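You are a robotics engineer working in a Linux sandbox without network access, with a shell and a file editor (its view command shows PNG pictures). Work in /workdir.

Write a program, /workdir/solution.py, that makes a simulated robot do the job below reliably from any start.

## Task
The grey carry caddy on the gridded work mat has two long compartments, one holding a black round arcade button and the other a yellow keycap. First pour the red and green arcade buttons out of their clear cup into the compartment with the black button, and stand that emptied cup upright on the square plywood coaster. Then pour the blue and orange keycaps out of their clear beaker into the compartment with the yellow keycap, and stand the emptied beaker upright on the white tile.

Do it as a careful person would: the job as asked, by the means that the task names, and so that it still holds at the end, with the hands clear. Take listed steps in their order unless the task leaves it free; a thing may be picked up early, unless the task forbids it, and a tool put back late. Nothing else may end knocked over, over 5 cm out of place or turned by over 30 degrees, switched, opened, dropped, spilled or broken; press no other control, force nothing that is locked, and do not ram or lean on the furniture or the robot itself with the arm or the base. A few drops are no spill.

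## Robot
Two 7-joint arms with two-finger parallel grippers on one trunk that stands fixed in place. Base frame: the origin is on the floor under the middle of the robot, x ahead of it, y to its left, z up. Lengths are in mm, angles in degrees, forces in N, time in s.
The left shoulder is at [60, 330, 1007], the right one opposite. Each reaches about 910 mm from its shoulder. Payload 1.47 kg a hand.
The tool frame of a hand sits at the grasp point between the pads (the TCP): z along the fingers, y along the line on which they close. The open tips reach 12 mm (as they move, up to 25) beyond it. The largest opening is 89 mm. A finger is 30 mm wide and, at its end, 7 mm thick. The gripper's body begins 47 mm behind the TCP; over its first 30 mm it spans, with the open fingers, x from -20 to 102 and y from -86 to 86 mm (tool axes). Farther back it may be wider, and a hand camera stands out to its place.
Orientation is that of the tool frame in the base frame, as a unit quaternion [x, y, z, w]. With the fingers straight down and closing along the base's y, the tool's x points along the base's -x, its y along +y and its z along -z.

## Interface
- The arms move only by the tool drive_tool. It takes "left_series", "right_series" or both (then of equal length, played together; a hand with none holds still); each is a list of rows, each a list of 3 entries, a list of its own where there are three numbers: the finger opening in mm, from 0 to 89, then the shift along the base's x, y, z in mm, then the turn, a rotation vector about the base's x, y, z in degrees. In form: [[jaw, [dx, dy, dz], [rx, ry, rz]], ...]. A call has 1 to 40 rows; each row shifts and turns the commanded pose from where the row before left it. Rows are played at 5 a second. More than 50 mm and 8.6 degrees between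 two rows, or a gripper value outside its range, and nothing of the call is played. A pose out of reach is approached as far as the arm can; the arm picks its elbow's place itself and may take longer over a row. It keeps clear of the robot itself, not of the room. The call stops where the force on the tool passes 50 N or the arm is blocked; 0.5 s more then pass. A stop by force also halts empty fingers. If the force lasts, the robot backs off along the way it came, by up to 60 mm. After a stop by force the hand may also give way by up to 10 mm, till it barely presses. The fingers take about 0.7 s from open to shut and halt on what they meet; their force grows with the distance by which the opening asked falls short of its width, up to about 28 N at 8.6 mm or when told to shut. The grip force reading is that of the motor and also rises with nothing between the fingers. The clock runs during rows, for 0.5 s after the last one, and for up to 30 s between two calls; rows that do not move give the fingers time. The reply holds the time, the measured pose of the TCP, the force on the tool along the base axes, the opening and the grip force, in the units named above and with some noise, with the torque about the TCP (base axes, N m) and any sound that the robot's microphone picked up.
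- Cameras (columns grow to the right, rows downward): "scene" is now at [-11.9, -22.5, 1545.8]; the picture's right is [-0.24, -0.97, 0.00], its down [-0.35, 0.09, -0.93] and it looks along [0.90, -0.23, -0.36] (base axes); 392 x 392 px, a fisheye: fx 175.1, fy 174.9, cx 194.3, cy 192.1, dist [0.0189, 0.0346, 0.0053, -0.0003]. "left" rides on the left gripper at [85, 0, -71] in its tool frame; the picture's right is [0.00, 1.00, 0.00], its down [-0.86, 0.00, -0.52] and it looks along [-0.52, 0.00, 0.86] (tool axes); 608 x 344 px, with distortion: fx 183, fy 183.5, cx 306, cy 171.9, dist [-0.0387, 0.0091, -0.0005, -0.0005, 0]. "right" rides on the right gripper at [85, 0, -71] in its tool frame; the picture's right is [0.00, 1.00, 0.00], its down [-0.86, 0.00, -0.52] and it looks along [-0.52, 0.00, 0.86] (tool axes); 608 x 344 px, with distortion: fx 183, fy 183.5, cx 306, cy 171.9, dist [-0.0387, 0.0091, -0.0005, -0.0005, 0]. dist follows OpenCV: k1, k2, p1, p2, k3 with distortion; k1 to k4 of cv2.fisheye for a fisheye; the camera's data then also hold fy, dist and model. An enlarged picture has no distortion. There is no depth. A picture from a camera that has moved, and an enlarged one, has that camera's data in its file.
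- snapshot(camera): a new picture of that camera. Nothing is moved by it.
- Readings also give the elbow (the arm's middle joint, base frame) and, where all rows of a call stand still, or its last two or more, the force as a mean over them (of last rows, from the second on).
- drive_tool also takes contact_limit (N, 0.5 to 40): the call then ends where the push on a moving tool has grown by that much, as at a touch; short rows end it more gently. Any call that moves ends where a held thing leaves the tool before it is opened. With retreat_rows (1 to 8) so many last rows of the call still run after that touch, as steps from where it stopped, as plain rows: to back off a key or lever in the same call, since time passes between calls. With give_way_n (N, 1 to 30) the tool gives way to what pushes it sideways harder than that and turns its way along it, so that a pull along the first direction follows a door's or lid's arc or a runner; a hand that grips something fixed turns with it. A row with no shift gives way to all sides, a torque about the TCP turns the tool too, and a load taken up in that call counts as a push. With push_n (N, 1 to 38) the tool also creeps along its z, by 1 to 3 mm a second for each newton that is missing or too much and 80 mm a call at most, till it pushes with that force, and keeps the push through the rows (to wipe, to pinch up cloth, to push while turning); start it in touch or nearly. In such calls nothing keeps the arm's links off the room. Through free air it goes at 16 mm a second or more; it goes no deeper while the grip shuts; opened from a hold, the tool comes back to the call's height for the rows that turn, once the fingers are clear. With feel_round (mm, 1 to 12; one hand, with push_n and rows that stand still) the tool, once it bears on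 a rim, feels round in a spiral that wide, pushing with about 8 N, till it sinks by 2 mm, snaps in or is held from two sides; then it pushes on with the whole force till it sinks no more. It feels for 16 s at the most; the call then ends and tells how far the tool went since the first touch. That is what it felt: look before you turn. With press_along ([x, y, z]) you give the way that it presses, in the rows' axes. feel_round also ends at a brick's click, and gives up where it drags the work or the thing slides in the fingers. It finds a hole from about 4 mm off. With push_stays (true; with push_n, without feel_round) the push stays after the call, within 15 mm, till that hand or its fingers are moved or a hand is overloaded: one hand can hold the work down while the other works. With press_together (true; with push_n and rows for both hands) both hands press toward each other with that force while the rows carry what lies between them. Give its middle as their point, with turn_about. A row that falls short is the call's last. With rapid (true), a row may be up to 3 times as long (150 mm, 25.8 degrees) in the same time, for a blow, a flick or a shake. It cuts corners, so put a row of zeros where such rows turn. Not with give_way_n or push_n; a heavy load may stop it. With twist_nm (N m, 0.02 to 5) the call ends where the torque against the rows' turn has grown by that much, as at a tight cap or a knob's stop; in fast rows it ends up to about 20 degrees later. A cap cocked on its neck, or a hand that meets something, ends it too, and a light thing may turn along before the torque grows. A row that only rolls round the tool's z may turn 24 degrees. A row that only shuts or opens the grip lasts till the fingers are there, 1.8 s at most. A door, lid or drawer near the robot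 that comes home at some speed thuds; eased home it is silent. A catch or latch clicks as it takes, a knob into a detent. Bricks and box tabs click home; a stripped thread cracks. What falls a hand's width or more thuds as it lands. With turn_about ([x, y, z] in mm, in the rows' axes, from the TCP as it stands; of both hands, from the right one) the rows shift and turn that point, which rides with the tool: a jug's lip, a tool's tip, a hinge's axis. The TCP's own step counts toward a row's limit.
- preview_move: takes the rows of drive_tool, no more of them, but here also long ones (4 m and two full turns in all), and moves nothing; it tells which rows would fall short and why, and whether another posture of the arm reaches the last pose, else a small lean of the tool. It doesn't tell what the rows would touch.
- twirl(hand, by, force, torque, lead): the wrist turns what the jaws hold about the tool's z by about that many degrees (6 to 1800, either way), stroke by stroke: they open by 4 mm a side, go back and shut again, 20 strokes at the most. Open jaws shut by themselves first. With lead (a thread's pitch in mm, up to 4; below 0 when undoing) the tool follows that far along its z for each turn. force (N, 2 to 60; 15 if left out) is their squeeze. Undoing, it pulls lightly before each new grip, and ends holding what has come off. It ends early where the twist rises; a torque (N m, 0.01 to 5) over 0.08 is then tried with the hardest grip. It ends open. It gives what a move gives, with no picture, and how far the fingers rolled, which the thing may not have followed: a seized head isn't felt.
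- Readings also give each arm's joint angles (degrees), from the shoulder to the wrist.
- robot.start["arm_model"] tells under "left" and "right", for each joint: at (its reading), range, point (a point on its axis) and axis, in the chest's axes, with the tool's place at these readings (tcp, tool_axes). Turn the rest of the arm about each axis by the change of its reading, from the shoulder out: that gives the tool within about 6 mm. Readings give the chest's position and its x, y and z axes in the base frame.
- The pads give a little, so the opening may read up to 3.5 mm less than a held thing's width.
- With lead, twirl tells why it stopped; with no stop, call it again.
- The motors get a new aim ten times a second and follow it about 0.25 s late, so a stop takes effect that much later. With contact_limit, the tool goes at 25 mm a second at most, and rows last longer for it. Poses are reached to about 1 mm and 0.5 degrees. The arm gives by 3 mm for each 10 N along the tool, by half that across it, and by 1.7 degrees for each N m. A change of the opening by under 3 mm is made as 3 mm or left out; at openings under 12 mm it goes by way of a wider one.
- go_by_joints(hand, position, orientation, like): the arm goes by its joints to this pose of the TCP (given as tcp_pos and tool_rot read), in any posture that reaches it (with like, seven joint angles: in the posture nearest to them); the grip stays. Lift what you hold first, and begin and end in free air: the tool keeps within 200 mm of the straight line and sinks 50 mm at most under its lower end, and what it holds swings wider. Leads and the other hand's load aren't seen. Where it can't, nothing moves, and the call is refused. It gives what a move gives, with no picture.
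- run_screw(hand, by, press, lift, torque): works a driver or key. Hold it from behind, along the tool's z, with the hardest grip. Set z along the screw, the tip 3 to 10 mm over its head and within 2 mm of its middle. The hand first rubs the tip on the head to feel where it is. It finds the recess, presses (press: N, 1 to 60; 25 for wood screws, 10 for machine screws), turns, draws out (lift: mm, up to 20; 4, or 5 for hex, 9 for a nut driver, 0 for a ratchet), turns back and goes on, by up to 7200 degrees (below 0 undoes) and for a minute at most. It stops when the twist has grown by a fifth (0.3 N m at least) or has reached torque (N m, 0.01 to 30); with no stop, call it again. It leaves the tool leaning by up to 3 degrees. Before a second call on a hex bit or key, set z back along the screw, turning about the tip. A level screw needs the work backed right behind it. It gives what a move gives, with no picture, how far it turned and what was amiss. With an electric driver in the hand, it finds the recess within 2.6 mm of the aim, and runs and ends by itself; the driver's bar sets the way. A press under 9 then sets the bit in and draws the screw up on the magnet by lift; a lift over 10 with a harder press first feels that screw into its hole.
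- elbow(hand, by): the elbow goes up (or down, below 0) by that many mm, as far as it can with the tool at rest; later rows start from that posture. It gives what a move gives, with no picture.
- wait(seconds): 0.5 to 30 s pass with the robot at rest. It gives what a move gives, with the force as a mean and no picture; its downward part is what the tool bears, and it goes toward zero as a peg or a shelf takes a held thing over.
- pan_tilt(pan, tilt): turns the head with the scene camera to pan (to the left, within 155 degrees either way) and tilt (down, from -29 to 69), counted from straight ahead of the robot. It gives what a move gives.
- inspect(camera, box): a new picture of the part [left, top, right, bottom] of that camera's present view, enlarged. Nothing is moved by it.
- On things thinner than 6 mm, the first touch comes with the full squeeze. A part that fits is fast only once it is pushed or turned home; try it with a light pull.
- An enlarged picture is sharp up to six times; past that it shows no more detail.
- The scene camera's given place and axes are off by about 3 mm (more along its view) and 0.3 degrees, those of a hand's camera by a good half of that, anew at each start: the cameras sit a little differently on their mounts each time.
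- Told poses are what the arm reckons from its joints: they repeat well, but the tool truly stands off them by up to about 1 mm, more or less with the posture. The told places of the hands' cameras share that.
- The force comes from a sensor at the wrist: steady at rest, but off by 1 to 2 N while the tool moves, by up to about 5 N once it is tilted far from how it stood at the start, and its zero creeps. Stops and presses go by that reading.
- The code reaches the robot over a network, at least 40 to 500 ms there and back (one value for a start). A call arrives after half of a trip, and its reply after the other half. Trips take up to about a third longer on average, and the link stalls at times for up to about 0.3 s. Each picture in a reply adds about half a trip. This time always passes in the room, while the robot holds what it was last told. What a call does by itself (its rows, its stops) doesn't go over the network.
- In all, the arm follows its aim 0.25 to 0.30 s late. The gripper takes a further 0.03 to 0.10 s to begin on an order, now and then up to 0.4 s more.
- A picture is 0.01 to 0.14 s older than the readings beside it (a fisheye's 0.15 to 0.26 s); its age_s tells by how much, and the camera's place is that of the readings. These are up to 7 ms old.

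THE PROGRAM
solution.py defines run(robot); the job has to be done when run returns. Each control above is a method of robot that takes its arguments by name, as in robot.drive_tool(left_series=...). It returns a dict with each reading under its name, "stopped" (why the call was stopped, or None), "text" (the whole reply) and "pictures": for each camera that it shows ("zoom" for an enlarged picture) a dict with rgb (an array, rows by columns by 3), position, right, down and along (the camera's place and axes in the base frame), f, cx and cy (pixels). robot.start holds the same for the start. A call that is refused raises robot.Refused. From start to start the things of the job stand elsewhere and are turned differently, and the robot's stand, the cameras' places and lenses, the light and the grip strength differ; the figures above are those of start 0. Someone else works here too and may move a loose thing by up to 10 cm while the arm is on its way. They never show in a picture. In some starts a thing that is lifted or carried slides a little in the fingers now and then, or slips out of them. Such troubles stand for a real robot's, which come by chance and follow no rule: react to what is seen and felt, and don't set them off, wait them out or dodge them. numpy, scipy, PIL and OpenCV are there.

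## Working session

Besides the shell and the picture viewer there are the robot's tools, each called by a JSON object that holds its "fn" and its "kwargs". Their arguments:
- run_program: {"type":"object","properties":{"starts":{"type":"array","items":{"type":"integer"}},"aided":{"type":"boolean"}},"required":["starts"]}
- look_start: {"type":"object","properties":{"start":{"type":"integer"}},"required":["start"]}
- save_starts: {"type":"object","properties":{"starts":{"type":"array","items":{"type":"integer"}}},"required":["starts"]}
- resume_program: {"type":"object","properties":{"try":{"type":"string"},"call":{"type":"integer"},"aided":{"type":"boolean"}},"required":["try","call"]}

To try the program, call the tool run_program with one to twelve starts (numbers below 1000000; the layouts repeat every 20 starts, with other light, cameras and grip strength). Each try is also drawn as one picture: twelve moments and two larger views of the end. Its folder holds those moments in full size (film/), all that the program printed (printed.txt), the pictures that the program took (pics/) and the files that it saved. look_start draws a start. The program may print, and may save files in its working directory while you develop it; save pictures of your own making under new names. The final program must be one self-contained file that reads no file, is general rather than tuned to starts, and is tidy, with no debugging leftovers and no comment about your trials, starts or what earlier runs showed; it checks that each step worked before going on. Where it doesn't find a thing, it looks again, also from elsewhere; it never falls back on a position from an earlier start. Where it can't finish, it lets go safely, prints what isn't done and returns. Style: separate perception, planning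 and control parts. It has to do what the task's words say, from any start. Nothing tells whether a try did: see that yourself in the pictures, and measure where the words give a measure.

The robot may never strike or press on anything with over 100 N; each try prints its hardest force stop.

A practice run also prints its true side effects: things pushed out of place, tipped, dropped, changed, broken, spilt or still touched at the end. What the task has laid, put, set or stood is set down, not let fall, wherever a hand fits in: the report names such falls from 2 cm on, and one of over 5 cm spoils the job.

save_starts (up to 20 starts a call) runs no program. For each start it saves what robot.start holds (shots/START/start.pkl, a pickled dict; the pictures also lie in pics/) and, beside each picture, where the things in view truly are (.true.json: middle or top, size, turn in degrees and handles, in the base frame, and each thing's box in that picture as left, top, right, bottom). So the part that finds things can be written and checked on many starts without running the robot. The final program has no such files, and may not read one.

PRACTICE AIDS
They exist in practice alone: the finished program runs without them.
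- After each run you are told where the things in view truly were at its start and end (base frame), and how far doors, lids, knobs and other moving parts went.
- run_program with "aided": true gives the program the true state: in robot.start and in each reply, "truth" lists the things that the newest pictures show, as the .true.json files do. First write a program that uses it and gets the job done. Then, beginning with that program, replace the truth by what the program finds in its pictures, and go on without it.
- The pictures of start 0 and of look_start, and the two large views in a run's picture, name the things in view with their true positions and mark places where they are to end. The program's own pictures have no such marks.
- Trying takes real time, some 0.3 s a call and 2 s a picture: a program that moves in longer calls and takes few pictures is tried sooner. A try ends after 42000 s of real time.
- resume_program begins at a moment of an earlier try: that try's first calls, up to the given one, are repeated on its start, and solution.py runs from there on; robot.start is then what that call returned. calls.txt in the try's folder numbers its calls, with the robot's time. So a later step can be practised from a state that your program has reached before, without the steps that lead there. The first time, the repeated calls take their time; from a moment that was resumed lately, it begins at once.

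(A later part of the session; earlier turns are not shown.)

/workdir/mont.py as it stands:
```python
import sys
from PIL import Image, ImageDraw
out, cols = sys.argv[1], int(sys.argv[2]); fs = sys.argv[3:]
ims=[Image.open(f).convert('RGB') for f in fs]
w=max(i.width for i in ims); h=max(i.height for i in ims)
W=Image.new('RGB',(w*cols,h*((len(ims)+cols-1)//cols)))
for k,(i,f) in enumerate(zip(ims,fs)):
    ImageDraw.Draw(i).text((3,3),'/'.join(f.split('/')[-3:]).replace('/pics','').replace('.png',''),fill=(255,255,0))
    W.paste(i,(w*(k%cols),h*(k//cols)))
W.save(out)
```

```bash
cd /workdir; sed -n 28,75p runs/053_start140/calls.txt | tr '\n' ';'; echo; ls runs/053_start140/pics | grep png | head -60 | tr '\n' ' '; echo; sed -n 28,50p runs/053_start142/calls.txt | tr '\n' ';'; echo; ls runs/053_start142/pics | grep png | head -40 | tr '\n' ' '; ls runs/053_start140/film runs/053_start142/film
```

```text
28 72.1 s wait;29 72.4 s snapshot;30 75.0 s preview_move;31 76.8 s drive_tool;32 78.1 s wait;33 78.4 s snapshot;34 81.3 s pan_tilt;35 82.7 s wait;36 83.0 s inspect;37 83.5 s snapshot;38 91.8 s drive_tool;39 93.1 s wait;40 93.4 s snapshot;41 96.1 s pan_tilt;42 97.4 s wait;43 97.7 s inspect;44 98.2 s snapshot;45 112.5 s drive_tool;46 113.9 s drive_tool;47 115.7 s wait;48 118.6 s drive_tool;49 120.2 s drive_tool;50 122.4 s drive_tool;51 124.1 s drive_tool;52 128.4 s go_by_joints;53 129.7 s pan_tilt;54 131.0 s wait;55 131.3 s inspect;56 131.8 s snapshot;57 132.3 s snapshot;58 138.4 s preview_move;59 144.1 s drive_tool;60 145.4 s wait;61 145.7 s snapshot;62 146.2 s inspect;63 147.7 s drive_tool;64 150.6 s go_by_joints;65 151.2 s preview_move;66 158.4 s drive_tool;67 159.7 s wait;68 160.0 s snapshot;69 160.6 s inspect;70 161.9 s drive_tool;71 165.8 s go_by_joints;72 188.2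 s preview_move;73 193.0 s drive_tool;74 194.3 s wait;75 194.7 s snapshot;
000_left.png 000_right.png 000_scene.png 004_left.png 008_left.png 012_right.png 016_right.png 020_zoom.png 025_right.png 029_right.png 033_right.png 038_right.png 043_right.png 047_zoom.png 048_left.png 052_right.png 056_zoom.png 057_left.png 071_zoom.png 072_left.png 073_right.png 078_right.png 080_zoom.png 087_right.png 088_zoom.png 095_right.png 096_zoom.png 154_right.png 155_zoom.png 162_zoom.png 163_left.png 164_right.png 170_right.png 171_zoom.png 178_right.png 179_zoom.png 186_right.png 187_zoom.png 218_right.png 219_zoom.png 226_zoom.png 227_left.png 228_right.png 232_right.png 233_zoom.png 240_right.png 241_zoom.png 249_right.png 250_zoom.png 266_right.png 267_zoom.png 272_right.png 273_zoom.png 279_zoom.png 280_left.png 282_right.png 286_right.png 287_zoom.png 294_right.png 295_zoom.png 
28 54.2 s drive_tool;29 55.3 s wait;30 55.3 s snapshot;31 57.2 s drive_tool;32 61.1 s pan_tilt;33 62.2 s wait;34 62.2 s inspect;35 64.0 s drive_tool;36 65.1 s wait;37 65.2 s snapshot;38 67.0 s drive_tool;39 69.4 s drive_tool;40 70.5 s wait;41 70.5 s snapshot;42 73.0 s drive_tool;43 80.3 s preview_move;44 83.3 s drive_tool;45 84.3 s wait;46 84.4 s snapshot;47 87.3 s drive_tool;48 88.4 s wait;49 88.4 s snapshot;50 91.5 s drive_tool;
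000_left.png 000_right.png 000_scene.png 004_left.png 007_left.png 011_right.png 014_right.png 018_zoom.png 022_zoom.png 023_left.png 024_right.png 028_zoom.png 031_left.png 036_right.png 041_zoom.png 045_left.png 050_right.png 056_right.png 060_right.png 064_right.png 068_right.png 073_right.png 077_zoom.png 078_left.png 082_right.png 085_zoom.png 086_left.png 100_zoom.png 101_left.png 102_right.png 107_right.png 108_zoom.png 115_right.png 116_zoom.png 124_right.png 125_zoom.png 129_right.png 130_zoom.png 151_right.png 152_zoom.png runs/053_start140/film:
00_0s.png
01_25s.png
02_77s.png
03_112s.png
04_146s.png
05_234s.png
06_302s.png
07_425s.png
08_536s.png
09_665s.png
10_938s.png
11_1007s.png

runs/053_start142/film:
00_0s.png
01_29s.png
02_46s.png
03_62s.png
04_87s.png
05_99s.png
06_131s.png
07_146s.png
08_173s.png
09_225s.png
10_273s.png
11_332s.png
```

```bash
cd /workdir; A=runs/053_start140/pics; B=runs/053_start142/pics; python3 mont.py view/a.png 2 $A/080_zoom.png $A/088_zoom.png $A/096_zoom.png $A/052_right.png $B/108_zoom.png $B/116_zoom.png; sed -n 50,72p runs/053_start142/calls.txt | tr '\n' ';'; echo; sed -n 76,135p runs/053_start140/calls.txt | grep -v preview | tr '\n' ';'
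```

```text
50 91.5 s drive_tool;51 92.6 s wait;52 92.7 s snapshot;53 94.7 s drive_tool;54 96.3 s drive_tool;55 97.3 s wait;56 97.4 s snapshot;57 99.2 s preview_move;58 100.8 s drive_tool;59 101.8 s wait;60 101.9 s snapshot;61 104.2 s pan_tilt;62 105.2 s wait;63 105.3 s inspect;64 105.4 s snapshot;65 113.0 s drive_tool;66 114.1 s wait;67 114.1 s snapshot;68 116.4 s pan_tilt;69 117.4 s wait;70 117.5 s inspect;71 117.6 s snapshot;72 131.2 s drive_tool;
76 195.2 s inspect;130 213.9 s drive_tool;131 215.2 s wait;132 215.5 s snapshot;133 216.0 s inspect;134 219.2 s drive_tool;135 222.4 s go_by_joints;
```

View /workdir/view/a.png

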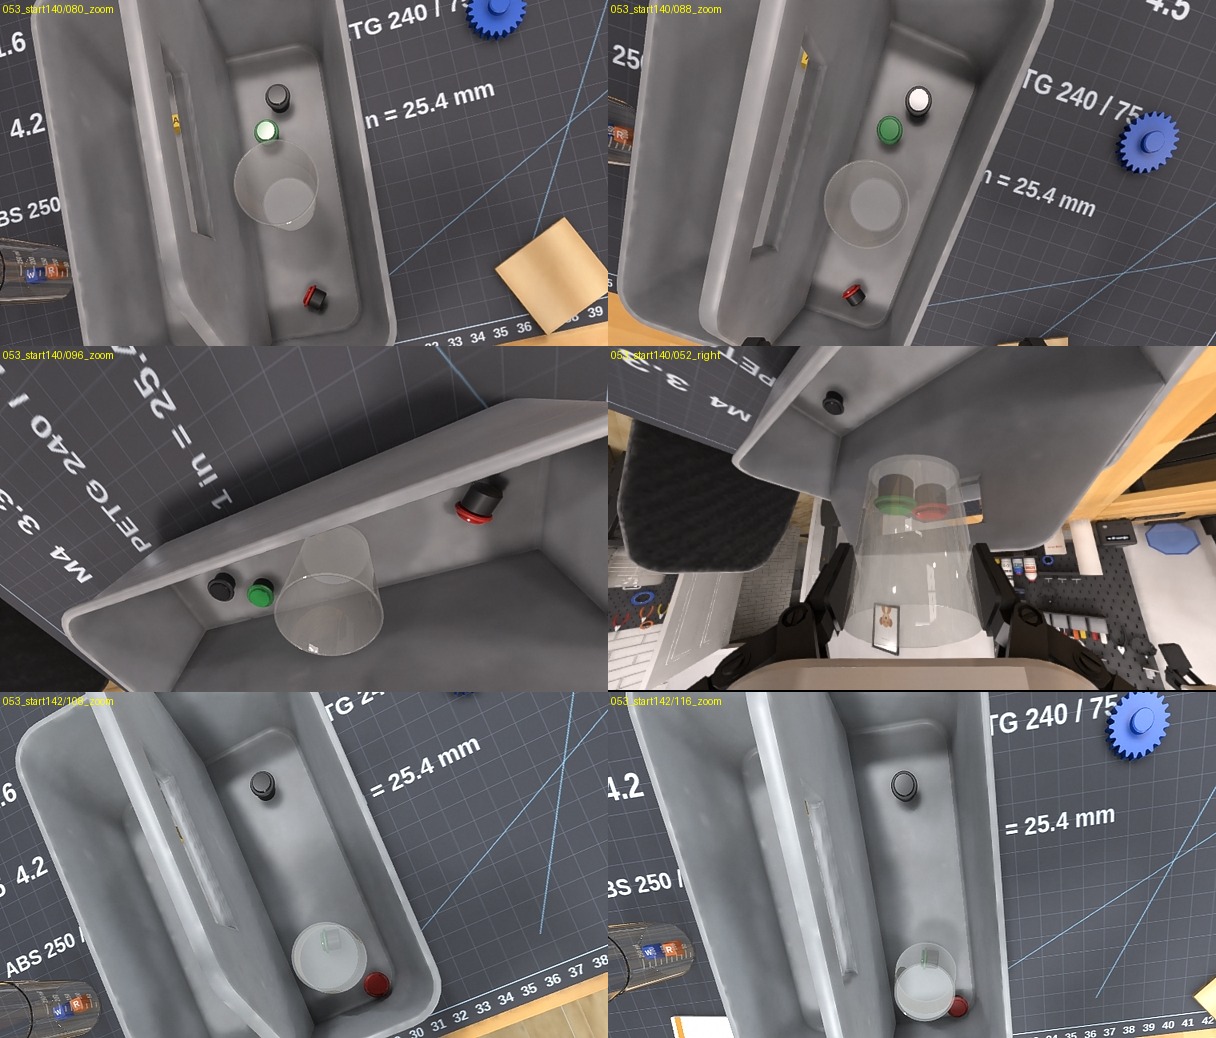

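```bash
cd /workdir; ls; wc -l src/*.py solution.py; cmp solution.py solution_final_v7.py.txt && echo same
```

```text
__pycache__
build.sh
data.py
devlib.py
harness.py
margins.py
mont.py
pics
rehearse.py
runs
shots
showlog.py
sl.sh
slips.py
solution.py
solution_final_v2.py.txt
solution_final_v3.py.txt
solution_final_v4.py.txt
solution_final_v5.py.txt
solution_final_v6.py.txt
solution_final_v7.py.txt
src
src_v1
src_v2
src_v3
src_v5
src_v5a
src_v6
src_v7
start0
sub.py
view
   135 src/a_head.py
   453 src/b_see.py
   400 src/c_plan.py
   576 src/d_control.py
    25 src/fault_a.py
    29 src/fault_b.py
    21 src/fault_c.py
    26 src/fault_d.py
    18 src/fault_e.py
    13 src/fault_f.py
    12 src/fault_p.py
    16 src/fault_q.py
    24 src/fault_r.py
    28 src/fault_s.py
    17 src/stub.py
    45 src/z_dev.py
  1554 solution.py
  3392 total
same
```

```bash
cd /workdir; cat src/a_head.py; cat src/c_plan.py
```

```text
"""Pour two clear vessels into their compartments of a caddy and stand each on its pad.

The file has four parts: the things of the job, perception (pictures to places),
planning (places to paths) and control (driving the robot and checking each step).
Lengths are in mm and angles in degrees, in the base frame unless said otherwise.
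"""

import itertools
from collections import namedtuple

import cv2
import numpy as np
from scipy.spatial.transform import Rotation

# ======================================================================================
# The things of the job, and common geometry
# ======================================================================================

Vessel = namedtuple("Vessel", "name height rim foot width piece_height contents")
Pad = namedtuple("Pad", "name side thickness colour")
Task = namedtuple("Task", "vessel marker pad")

CUP = Vessel("cup", 85.0, 37.0, 28.0, 73.5, 20.0, ("red", "green"))
BEAKER = Vessel("beaker", 95.0, 34.5, 33.0, 69.0, 11.0, ("blue", "orange"))
COASTER = Pad("coaster", 90.0, 5.0, "wood")
TILE = Pad("tile", 100.0, 7.0, "white")
TASKS = (Task(CUP, "black", COASTER), Task(BEAKER, "yellow", TILE))

UP = np.array([0.0, 0.0, 1.0])
Pose = namedtuple("Pose", "p R")


def unit(vector):
    return vector / np.linalg.norm(vector, axis=-1, keepdims=True)


def heading(azimuth):
    """The level direction that lies `azimuth` to the left of straight ahead."""
    return np.array([np.cos(np.radians(azimuth)), np.sin(np.radians(azimuth)), 0.0])


def circle(centre, radius, count=16):
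    """Points on a level circle."""
    return centre + radius * np.array([heading(360.0 * k / count) for k in range(count)])


def turn_matrix(rotation_vector):
    return Rotation.from_rotvec(rotation_vector, degrees=True).as_matrix()


def turn_between(first, second):
    """The rotation vector that takes one orientation to another."""
    return Rotation.from_matrix(second @ first.T).as_rotvec(degrees=True)


def shifted(pose, shift):
    return Pose(pose.p + shift, pose.R)


def at_height(pose, z):
    return Pose(np.array([pose.p[0], pose.p[1], z]), pose.R)


def between(first, second, share):
    """The pose that lies a share of the way from one pose to another."""
    return Pose(first.p + share * (second.p - first.p), turn_matrix(share * turn_between(first.R, second.R)) @ first.R)


def is_upright(pose):
    return pose.R[2, 2] > 0.9


def level_gap(first, second):
    return float(np.linalg.norm(np.asarray(first)[:2] - np.asarray(second)[:2]))


class Caddy:
    """The caddy's place and shape. Its own x runs along the divider, its z up from its base."""

    HALF_LENGTH, HALF_WIDTH, CORNER, BEAD = 176.0, 126.0, 36.0, 4.0
    FLOOR, RIM, TOP = 4.0, 118.0, 210.0
    HANDLE_HALF_LENGTH, DIVIDER_HALF_WIDTH = 100.0, 6.0

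    def __init__(self, centre, yaw):
        self.centre = np.asarray(centre, float)
        self.yaw = (yaw + 90.0) % 180.0 - 90.0
        self.axes = turn_matrix(self.yaw * UP)

    def to_base(self, points):
        return self.centre + np.asarray(points, float) @ self.axes.T

    def to_own(self, points):
        return (points - self.centre) @ self.axes

    def lies_at(self, centres, yaw):
        """Whether it lies at the given places with the given yaw, as nearly as a look can tell."""
        turn = abs((yaw - self.yaw + 90.0) % 180.0 - 90.0)
        return (np.linalg.norm(centres[..., :2] - self.centre[:2], axis=-1) < 14.0) & (turn < 2.5)

    @classmethod
    def beyond_rim(cls, own):
        """Level distance from the rim's middle line, below zero on its inner side."""
        over = np.abs(own[..., :2]) - (cls.HALF_LENGTH - cls.CORNER, cls.HALF_WIDTH - cls.CORNER)
        outside = np.linalg.norm(np.maximum(over, 0.0), axis=-1)
        return outside + np.minimum(over.max(axis=-1), 0.0) - cls.CORNER

    def surrounds(self, points, margin=0.0):
        """Whether points, seen from above, lie within the rim or at most the margin beyond it."""
        return self.beyond_rim(self.to_own(points)) <= margin

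    def distance(self, points):
        """Distance of points from the caddy's walls and divider."""
        own = self.to_own(points)
        x, y, z = np.abs(own[..., 0]), np.abs(own[..., 1]), own[..., 2]
        wall = np.hypot(np.maximum(np.abs(self.beyond_rim(own)) - self.BEAD, 0.0), np.maximum(z - self.RIM, 0.0))
        slope = (self.TOP - self.RIM) / (self.HALF_LENGTH - self.HANDLE_HALF_LENGTH)
        off_slope = (z - self.RIM + slope * (x - self.HALF_LENGTH)) / np.hypot(1.0, slope)
        off_plate = np.maximum(np.maximum(off_slope, z - self.TOP), x - self.HALF_LENGTH)
        divider = np.hypot(np.maximum(y - self.DIVIDER_HALF_WIDTH, 0.0), np.maximum(off_plate, 0.0))
        return np.minimum(wall, divider)


def lying_frame(vessel, azimuth, pitch=0.0):
    """The axes of a vessel on its side: x downward and z toward its mouth, which the pitch raises off the ground."""
    taper = np.degrees(np.arctan((vessel.rim - vessel.foot) / vessel.height))
    return turn_matrix(azimuth * UP) @ turn_matrix((0.0, 90.0 - taper - pitch, 0.0))


def vessel_rings(vessel, count, levels):
    """Points on the vessel's wall, about the middle of its foot with z along its axis."""
    rings = [circle(level * vessel.height * UP, vessel.foot + level * (vessel.rim - vessel.foot), count)
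             for level in levels]
    return np.vstack(rings)


# ======================================================================================
# Planning
# ======================================================================================

OPEN = 89.0
GRIP_SLANT = 45.0       # how far the fingers point below level when they hold an upright vessel
GRIP_DEPTH = 25.0       # how far below its rim they hold it
GRIP_REACH = 6.0        # how far beyond the TCP its axis passes
STAND_OFF = 105.0       # length of the straight way in to a grasp
CARRY_GAP = 44.0        # height of a carried vessel over a pad or a rim: more than it can slide in the fingers
CAMERA_PLACE = np.array([85.0, 0.0, -71.0])
SIGHT_ANGLE = 17.0      # from the fingers' direction to the middle of the camera's free view
HAND_OFFSETS = (30, 40, 20, 50, 60, 10, 75, 0, -15, 90, -30)
TILTS = (0, 30, 60, 80, 95, 110, 125, 140)
LEAST_GAP = 6.0
ELBOW, STRETCHED = 3, 22.0      # the elbow's place among the joints, and its angle in a stretched arm
RIGHTING_HOLDS = ((45.0, 0.0), (45.0, 180.0), (30.0, 180.0), (15.0, 180.0), (0.0, 180.0))   # slant and roll
STEEP_HOLDS = ((88.0, 0.0), (83.0, 0.0), (76.0, 0.0))
RIGHTING_HEIGHT = 70.0
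FISHING_SLANT = 82.0    # of the fingers inside a compartment, which keeps the wrist off the handle
FISHING_LANES = (64.0, 69.0)    # distances of the TCP from the divider at which the hand fits in
MOST_SKEW = 55.0        # a vessel that lies more askew than this to the way across counts as lengthwise
ROUTE_POSES = 4         # how many poses of a path lead through free air to its goal


class Arm:
    """Kinematics of one arm, for many postures at once. Joint angles are in radians."""

    def __init__(self, start, side):
        model = start["arm_model"][side]
        chest, origin = np.array(start["chest axes"]).T, np.array(start["chest position"])
        self.inward = 1.0 if side == "right" else -1.0
        self.rest = np.radians(model["at"])
        self.low, self.high = np.radians(model["range"]).T
        self.low[ELBOW] = np.radians(STRETCHED)
        self.points = np.array(model["point"]) @ chest.T + origin
        self.axes = unit(np.array(model["axis"]) @ chest.T)
        self.tcp = chest @ model["tcp"] + origin
        self.tool = Rotation.from_matrix(chest @ np.array(model["tool_axes"]).T).as_matrix()

    def azimuth(self, point, offset=0.0):
        """The direction from the shoulder to a point, turned by `offset` toward the robot's middle."""
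        way = np.asarray(point)[:2] - self.points[0, :2]
        return np.degrees(np.arctan2(way[1], way[0])) + self.inward * offset

    def forward(self, joints):
        turn, shift = np.tile(np.eye(3), (len(joints), 1, 1)), np.zeros((len(joints), 3))
        points, axes = [], []
        for point, axis, angle in zip(self.points, self.axes, (joints - self.rest).T):
            points.append(turn @ point + shift)
            axes.append(turn @ axis)
            turn = turn @ Rotation.from_rotvec(angle[:, None] * axis).as_matrix()
            shift = points[-1] - turn @ point
        return turn @ self.tcp + shift, turn @ self.tool, np.stack(points, 1), np.stack(axes, 1)

    def toward(self, joints, places, turns, rounds=2):
        """Least joint motion toward the poses, as the robot's own controller makes it."""
        for _ in range(rounds):
            tcp, tool, points, axes = self.forward(joints)
            twist = Rotation.from_matrix(turns @ tool.transpose(0, 2, 1)).as_rotvec()
            error = np.hstack([(places - tcp) / 300.0, twist])
            columns = np.concatenate([np.cross(axes, tcp[:, None] - points) / 300.0, axes], axis=2)
            normal = columns.transpose(0, 2, 1) @ columns + 1e-4 * np.eye(6)
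            step = (columns @ np.linalg.solve(normal, error[..., None]))[..., 0]
            joints = joints + step * (0.4 / np.maximum(np.abs(step).max(axis=1, keepdims=True), 0.4))
        return joints, np.linalg.norm(error[:, :3], axis=1) * 300.0, points

    def easy_posture(self, pose):
        """Joint angles in degrees for a pose, with the elbow up and the wrist free to roll for pouring."""
        seed = np.radians([[-10.0, 0.0, 5.0, 100.0, 20.0, 70.0, 130.0]])
        return np.degrees(self.toward(seed, pose.p[None], pose.R[None], rounds=30)[0][0])


def hand_balls(opening):
    """Balls (x, y, z, radius) that cover the hand, in the tool frame."""
    half = opening / 2
    balls = [(89, 0, -82, 22), (55, 0, -105, 18)] + [(0, 0, z, 45) for z in (-180, -220, -260)]
    for side in (-1, 1):
        balls += [(x, side * (half + 5), z, 8) for x in (-8, 8) for z in (12, -5, -22)]
        balls += [(0, side * (half + 12), -40, 20), (0, side * (half + 24), -68, 20)]
        balls += [(0, side * 18, z, 38) for z in (-80, -110, -140)]
    return np.array(balls, float)


def usual_hold(vessel, slant=GRIP_SLANT, roll=0.0):
    """The pose of a gripped vessel's foot in the tool frame; a roll of 180 puts the camera on the high side."""
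    upright = (slanted_hand(0.0, slant) @ turn_matrix(roll * UP)).T
    return Pose(GRIP_REACH * UP - (vessel.height - GRIP_DEPTH) * upright[:, 2], upright)


def load_balls(vessel, hold):
    """Balls that cover the hand and the vessel in it, with some room under its foot for sliding."""
    wall = hold.p + vessel_rings(vessel, 16, (-0.22, 0.0, 0.33, 0.66, 1.0)) @ hold.R.T
    return np.vstack([hand_balls(vessel.width), np.column_stack([wall, np.ones(len(wall))])])


def slanted_hand(azimuth, slant):
    """Fingers along the azimuth and slanting down, closing level, with the camera on the low side."""
    ahead, slant = heading(azimuth), np.radians(slant)
    z = np.cos(slant) * ahead - np.sin(slant) * UP
    x = -np.sin(slant) * ahead - np.cos(slant) * UP
    return np.column_stack([x, np.cross(z, x), z])


def azimuth_of(pose):
    return np.degrees(np.arctan2(pose.R[1, 2], pose.R[0, 2]))


def viewing_pose(eye, target, azimuth):
    """The hand's pose that puts its camera at `eye` with `target` clear of the fingers."""
    sight = unit(target - eye)
    ahead = unit(heading(azimuth) - (heading(azimuth) @ sight) * sight)
    cos, sin = np.cos(np.radians(SIGHT_ANGLE)), np.sin(np.radians(SIGHT_ANGLE))
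    x, z = -cos * ahead - sin * sight, cos * sight - sin * ahead
    turn = np.column_stack([x, np.cross(z, x), z])
    return Pose(eye - turn @ CAMERA_PLACE, turn)


def lookout_pose(arm, ahead=0.0, inward=0.0):
    """Where a hand waits (high, out to its own side, with a view of the bench), or a place near that."""
    place = arm.points[0] + (440.0 + ahead, (inward - 50.0) * arm.inward, 195.0)
    return Pose(place, slanted_hand(25.0 * arm.inward, 80.0))


def pose_holding(hold, foot, azimuth, frame=np.eye(3)):
    """The hand's pose that has the vessel's foot at `foot` and its axis along the frame's z, upright by default."""
    turn = frame @ turn_matrix(azimuth * UP) @ hold.R.T
    return Pose(foot - turn @ hold.p, turn)


def hold_of(foot, hand):
    """The hold that a hand's pose gives on a vessel, whose x is taken to lie along the fingers."""
    axis = foot.R[:, 2] @ hand.R
    beside = unit(np.cross(axis, UP))
    return Pose((foot.p - hand.p) @ hand.R, np.column_stack([np.cross(beside, axis), beside, axis]))


def gripped_width(vessel, hold):
    """How far a hold keeps the fingers apart."""
    axis = hold.R[:, 2]
    if abs(axis[1]) > 0.7:
        return vessel.height
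    too_deep = max(vessel.height + hold.p @ axis - GRIP_DEPTH - GRIP_REACH, 0.0)
    return vessel.width - 2.0 * (vessel.rim - vessel.foot) * too_deep / vessel.height


def can_stand(hold):
    """Whether the hand stays clear of the ground when it stands its vessel there."""
    balls = placed_balls(hand_balls(OPEN), *pose_holding(hold, np.zeros(3), 0.0))
    return (balls[:, 2] - balls[:, 3]).min() > LEAST_GAP


def way_round_ends(grasp, mouth):
    """Poses down to a grasp on a lying vessel's ends, which only just fit between the fingers.

    One finger first dips behind the rim and shoves the vessel a little, so that its place is known exactly.
    """
    back = -grasp.R[:, 2]
    dipped = Pose(grasp.p + 35.0 * back, turn_matrix(12.0 * np.cross(back, mouth)) @ grasp.R)
    return [shifted(dipped, 7.0 * mouth + 30.0 * back), shifted(dipped, 7.0 * mouth), shifted(dipped, -5.0 * mouth),
            shifted(grasp, -3.5 * mouth)]


def backed_off(pose, distance):
    return shifted(pose, -distance * pose.R[:, 2])


class Scene:
    """What is known of the bench: the obstacles, and the places of the things of the job."""

    def __init__(self):
        self.table = None
        self.caddy = None
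        self.vessels = {}
        self.pads = {}
        self.compartments = {}

    def clearance(self, balls, ignore=None):
        """The least gap from balls (last but one axis) to the caddy and the vessels; for big ones, to the bench too."""
        centres, radii = balls[..., :3], balls[..., 3]
        gap = np.minimum(self.caddy.distance(centres), np.where(radii > 10.0, centres[..., 2] - self.table, np.inf))
        for vessel, foot in self.vessels.items():
            if vessel != ignore:
                beside = np.linalg.norm(centres[..., :2] - foot[:2], axis=-1) - vessel.rim
                above = centres[..., 2] - foot[2] - vessel.height
                gap = np.minimum(gap, np.hypot(np.maximum(beside, 0.0), np.maximum(above, 0.0)))
        return (gap - radii).min(axis=-1)


def placed_balls(balls, places, turns):
    centres = places[..., None, :] + np.einsum("...ij,kj->...ki", turns, balls[:, :3])
    return np.concatenate([centres, np.broadcast_to(balls[:, 3:], centres.shape[:-1] + (1,))], axis=-1)


def fine_steps(paths, step=20.0, turn_step=6.0):
    """Paths with equally many poses, cut into small steps: arrays of places and of turns."""
    places = np.array([[pose.p for pose in path] for path in paths])
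    turns = np.array([[pose.R for pose in path] for path in paths])
    fine_places, fine_turns = [], []
    for k in range(places.shape[1] - 1):
        shift = places[:, k + 1] - places[:, k]
        twist = Rotation.from_matrix(turns[:, k + 1] @ turns[:, k].transpose(0, 2, 1)).as_rotvec(degrees=True)
        size = max(np.linalg.norm(shift, axis=1).max() / step, np.linalg.norm(twist, axis=1).max() / turn_step)
        for share in np.linspace(0.0, 1.0, int(size) + 2)[1:]:
            fine_places.append(places[:, k] + share * shift)
            fine_turns.append(turn_matrix(share * twist) @ turns[:, k])
    return np.stack(fine_places, 1), np.stack(fine_turns, 1)


class Planner:
    """Rehearses paths for one hand from its present pose, and ranks them."""

    def __init__(self, arm, scene, pose, joints, balls):
        self.arm, self.scene, self.pose, self.balls = arm, scene, pose, balls
        self.joints = np.radians(joints)
        self.joints[ELBOW] = max(self.joints[ELBOW], np.radians(STRETCHED + 10.0))

    def rank(self, paths, costs=0.0, ignore=None):
        """The paths that keep clear of things, the easiest for the arm first.

        No gap is asked for inside the caddy, where the hand feels its way.
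        """
        places, turns = fine_steps([[self.pose] + path for path in paths])
        inside = self.scene.caddy.surrounds(places) & (places[..., 2] < self.scene.table + Caddy.RIM)
        gaps = self.scene.clearance(placed_balls(self.balls, places, turns), ignore) + LEAST_GAP * inside
        gap_now = self.scene.clearance(placed_balls(self.balls, *self.pose), ignore)
        joints, track, miss = np.tile(self.joints, (len(paths), 1)), [], 0.0
        for k in range(places.shape[1]):
            joints, error, points = self.arm.toward(joints, places[:, k], turns[:, k])
            forearm = points[:, 4, None] + np.linspace(0.0, 0.6, 4)[:, None] * (points[:, 3] - points[:, 4])[:, None]
            forearm = np.concatenate([forearm, np.full(forearm.shape[:2] + (1,), 55.0)], axis=-1)
            gaps[:, k] = np.minimum(gaps[:, k], self.scene.clearance(forearm))
            track.append(joints)
            miss = np.maximum(miss, error)
        track = np.stack(track, 1)
        room = np.degrees(np.minimum(track - self.arm.low, self.arm.high - track)).min(axis=1)
        moves = np.degrees(np.abs(np.diff(track, axis=1)))
        gap = gaps.min(axis=1)
        costs = (costs + 0.004 * moves.sum(axis=(1, 2)) + 0.05 * moves.max(axis=(1, 2), initial=0.0)
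                 + 0.04 * (np.maximum(20.0 - room, 0.0) ** 2).sum(axis=1) + np.maximum(miss - 6.0, 0.0)
                 + 0.02 * np.maximum(24.0 - gap, 0.0) ** 2)
        return [paths[k] for k in np.argsort(costs) if gap[k] >= min(LEAST_GAP, gap_now - 1.0)]

    def routes(self, goals, costs, tails=None, ignore=None, descents=(1.0,)):
        """Ranked paths to any of the goals, each followed by its tail.

        They go straight, or over the top and down at one of the given shares of the way, rather early than late.
        """
        paths, totals = [], []
        for goal, cost, tail in zip(goals, costs, tails or itertools.repeat([])):
            paths.append([between(self.pose, goal, share) for share in (0.25, 0.5, 0.75)] + [goal] + tail)
            totals.append(cost + 3.0 * np.mean(descents))
            for rise, share in itertools.product((150.0, 230.0, 310.0), descents):
                z, edge = max(self.scene.table + rise, self.pose.p[2], goal.p[2]), between(self.pose, goal, share)
                paths.append([at_height(self.pose, z), at_height(edge, z), at_height(edge, goal.p[2]), goal] + tail)
                totals.append(cost + 3.0 * share + 0.3 + rise / 400.0)
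        return self.rank(paths, np.array(totals), ignore)

    def to_view(self, eyes, target, offsets):
        """Paths to a pose whose camera looks at the target from one of the given places."""
        choices = list(itertools.product(eyes, offsets))
        goals = [viewing_pose(eye, target, self.arm.azimuth(target, offset)) for eye, offset in choices]
        return self.routes(goals, 0.05 * np.arange(len(goals)))

    def to_close_view(self, target, elevation, offset):
        """Paths to a pose that looks down at a point from close by, from about the given direction."""
        steep = np.radians(elevation)
        aheads = [heading(self.arm.azimuth(target, offset + more)) for more in (0.0, -15.0, 15.0)]
        eyes = [target + 270.0 * (np.sin(steep) * UP - np.cos(steep) * ahead) for ahead in aheads]
        return self.to_view(eyes, target, offset + np.array([0.0, -15.0, 15.0, -30.0, 30.0]))

    def to_compartment_view(self, side, along):
        """Paths to a pose that sees a compartment's floor from over the given place along it."""
        caddy = self.scene.caddy
        eyes = [caddy.to_base((along, side * 70.0, height)) for height in (400.0, 360.0)]
        return self.to_view(eyes, caddy.to_base((-20.0, side * 62.0, Caddy.FLOOR)), (180, 165, 195, 150, 210))

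    def to_grasp(self, vessel):
        """Paths that end with the stand-off pose and the grasp."""
        foot, hold = self.scene.vessels[vessel], usual_hold(vessel)
        grasps = [pose_holding(hold, foot, self.arm.azimuth(foot, offset)) for offset in HAND_OFFSETS]
        return self.routes([backed_off(grasp, STAND_OFF) for grasp in grasps], 0.15 * np.arange(len(grasps)),
                           [[grasp] for grasp in grasps], ignore=vessel)

    def to_rescue(self, vessel, stray, spot):
        """Paths that take a vessel from above: one that lies on its side, or one that stands in the caddy.

        They end with the stand-off pose, the grasp, a lifted pose and one with the vessel upright over the spot.
        Above the grasp the hand may lean toward its shoulder, to stay in reach.
        """
        caddy, across = self.scene.caddy, heading(self.arm.azimuth(stray.p) - 90.0)
        if is_upright(stray):
            toward_divider = caddy.yaw - 90.0 * np.sign(caddy.to_own(stray.p)[1])
            frame, holds, lift = turn_matrix(toward_divider * UP), STEEP_HOLDS, Caddy.RIM + CARRY_GAP
        else:
            frame, holds, lift = stray.R, RIGHTING_HOLDS, RIGHTING_HEIGHT
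        goals, costs, tails = [], [], []
        for (slant, roll), spin, lean, offset in itertools.product(holds, span(18.0, 9.0), (0.0, 20.0), (30, -10, 70)):
            hold = usual_hold(vessel, slant, roll)
            grasp = pose_holding(hold, stray.p, spin, frame)
            leaning = Pose(grasp.p, turn_matrix(lean * across) @ grasp.R)
            upright = pose_holding(hold, spot + lift * UP, self.arm.azimuth(spot, offset))
            goals.append(shifted(leaning, -STAND_OFF * grasp.R[:, 2]))
            costs.append(0.1 * abs(spin) + 0.03 * (GRIP_SLANT - slant) + 0.2 * lean)
            tails.append([grasp, shifted(leaning, (lift - 10.0) * UP), upright])
        return self.routes(goals, costs, tails, ignore=vessel)

    def to_fish_out(self, vessel, stray):
        """Paths that take a vessel that lies in the caddy. They end with the way in, the grasp and a lifted pose.

        The hand only fits in with its fingers closing along the compartment and its camera beyond the outer wall.
        So it takes the vessel by its flanks or, where that lies lengthwise, by its ends.
        """
        caddy, mouth, across = self.scene.caddy, stray.R[:, 2], heading(self.arm.azimuth(stray.p) - 90.0)
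        middle = stray.p + vessel.height / 2 * mouth
        off_divider, skew = caddy.to_own(middle)[1], (azimuth_of(stray) - caddy.yaw) % 180.0 - 90.0
        inward, lengthwise = caddy.yaw - 90.0 * np.sign(off_divider), abs(skew) > MOST_SKEW
        if not lengthwise:
            attitudes = [(np.clip(skew, -most, most), roll) for most in (12.0, 20.0) for roll in span(30.0, 10.0)]
        elif vessel.height < OPEN:
            slope = np.degrees(np.arcsin(mouth[2])) * np.sign(mouth @ heading(inward + 90.0))
            attitudes = [(skew - 90.0 * np.sign(skew), slope)]
        else:
            return []
        goals, costs, tails = [], [], []
        for (yaw, roll), lane, rise, lean in itertools.product(attitudes, FISHING_LANES, (10.0, 18.0), (0.0, 20.0)):
            ahead = heading(inward + yaw)
            turn = turn_matrix(roll * ahead) @ slanted_hand(inward + yaw, FISHING_SLANT)
            grasp = Pose(middle - rise * turn[:, 2] + (abs(off_divider) - lane) * ahead, turn)
            way_in = way_round_ends(grasp, mouth) if lengthwise else [backed_off(grasp, 50.0), grasp]
            lifted = Pose(grasp.p + (Caddy.RIM + 30.0) * UP, turn_matrix(lean * across) @ turn)
            goals.append(lifted)
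            costs.append(0.1 * abs(skew - yaw) + 0.1 * abs(roll) + 0.5 * rise + 0.1 * lean)
            tails.append(way_in + [lifted])
        return self.routes(goals, costs, tails, ignore=vessel)

    def to_lay_down(self, vessel, hold, spot):
        """Paths that end with the vessel on its side, its mouth rather toward the arm: just over the spot and on it."""
        offsets, rests = span(90.0, 30.0), []
        for offset in offsets:
            mouth = self.arm.azimuth(spot, offset) + 180.0
            foot = spot + vessel.foot * UP - vessel.height / 2 * heading(mouth)
            rests.append(pose_holding(hold, foot, 0.0, lying_frame(vessel, mouth)))
        goals = [shifted(rest, CARRY_GAP * UP) for rest in rests]
        return self.routes(goals, 0.01 * np.abs(offsets), [[rest] for rest in rests])

    def to_upright(self, hold, spot):
        """Paths that turn the vessel upright, high over the spot."""
        azimuths = [self.arm.azimuth(spot, offset) for offset in HAND_OFFSETS]
        goals = [pose_holding(hold, spot + RIGHTING_HEIGHT * UP, azimuth) for azimuth in azimuths]
        return self.routes(goals, 0.05 * np.arange(len(goals)))

    def to_set_down(self, hold, spot):
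        """Paths that keep the vessel low where they can, and end with a pose just over the spot and one on it."""
        stands = [pose_holding(hold, spot, self.arm.azimuth(spot, offset)) for offset in HAND_OFFSETS]
        released = np.array([min(self.scene.clearance(placed_balls(hand_balls(OPEN), *backed_off(stand, way)))
                                 for way in (0.0, 35.0, 70.0)) for stand in stands])
        costs = 0.15 * np.arange(len(stands)) + 0.02 * np.maximum(24.0 - released, 0.0) ** 2
        return self.routes([shifted(stand, CARRY_GAP * UP) for stand in stands], costs, [[stand] for stand in stands],
                           descents=(0.3, 0.45, 0.6, 0.8, 1.0))

    def pour_poses(self, vessel, hold, side, tilts, along, swing, grip_side, last_spin):
        """Poses that tip the vessel over a compartment, its mouth toward the robot, as low as is safe.

        `along` is the lip's place along the compartment, `swing` turns the mouth toward the
        outer wall, and the hand rolls round the vessel's axis so that it stays above it.
        """
        caddy = self.scene.caddy
        mouth = -heading(caddy.yaw - side * swing)
        beside = np.cross(mouth, UP) * grip_side
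        lip = caddy.to_base((along, side * (70.0 + 0.25 * swing), Caddy.RIM))
        spins = np.interp(tilts, (0, 60, 95, 125), (135, 90, 40 + last_spin / 2, last_spin))
        lifts = np.arange(-5.0, 220.0, 5.0)
        poses, heights = [], []
        for tilt, spin in zip(np.radians(tilts), np.radians(spins)):
            axis = np.sin(tilt) * mouth + np.cos(tilt) * UP
            top = np.sin(tilt) * UP - np.cos(tilt) * mouth
            to_hand = np.cos(spin) * top + np.sin(spin) * beside
            turn = np.column_stack([-to_hand, np.cross(axis, -to_hand), axis]) @ hold.R.T
            place = lip + vessel.rim * top - vessel.height * axis - turn @ hold.p
            gaps = self.scene.clearance(placed_balls(self.balls, place + lifts[:, None] * UP, turn))
            foot_low = (vessel.height * axis[2] - (vessel.rim - vessel.foot) * top[2]) - lifts
            too_near = np.flatnonzero((gaps < 16.0) | (foot_low > -CARRY_GAP * axis[2]))
            lift = lifts[min(too_near[-1] + 1, len(lifts) - 1)] if len(too_near) else lifts[0]
            poses.append(Pose(place + lift * UP, turn))
            heights.append(lift)
        return poses, heights

    def to_pour(self, vessel, hold, side, last_tilt):
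        """Paths that rise, go over the compartment on the given side and end with one pose for each tilt."""
        paths, costs, tilts = [], [], [tilt for tilt in TILTS if tilt <= last_tilt]
        for choice in itertools.product((-70.0, -35.0, 0.0), (0.0, 10.0, 20.0, 30.0),
                                        {side, -self.arm.inward}, (20.0, 35.0, 50.0)):
            poses, heights = self.pour_poses(vessel, hold, side, tilts, *choice)
            z = max(poses[0].p[2], self.pose.p[2])
            paths.append([at_height(self.pose, z), at_height(poses[0], z)] + poses)
            costs.append(0.05 * np.mean(heights[3:]) + 0.03 * choice[1] + 0.004 * abs(choice[0] + 35.0))
        return self.rank(paths, np.array(costs))
```

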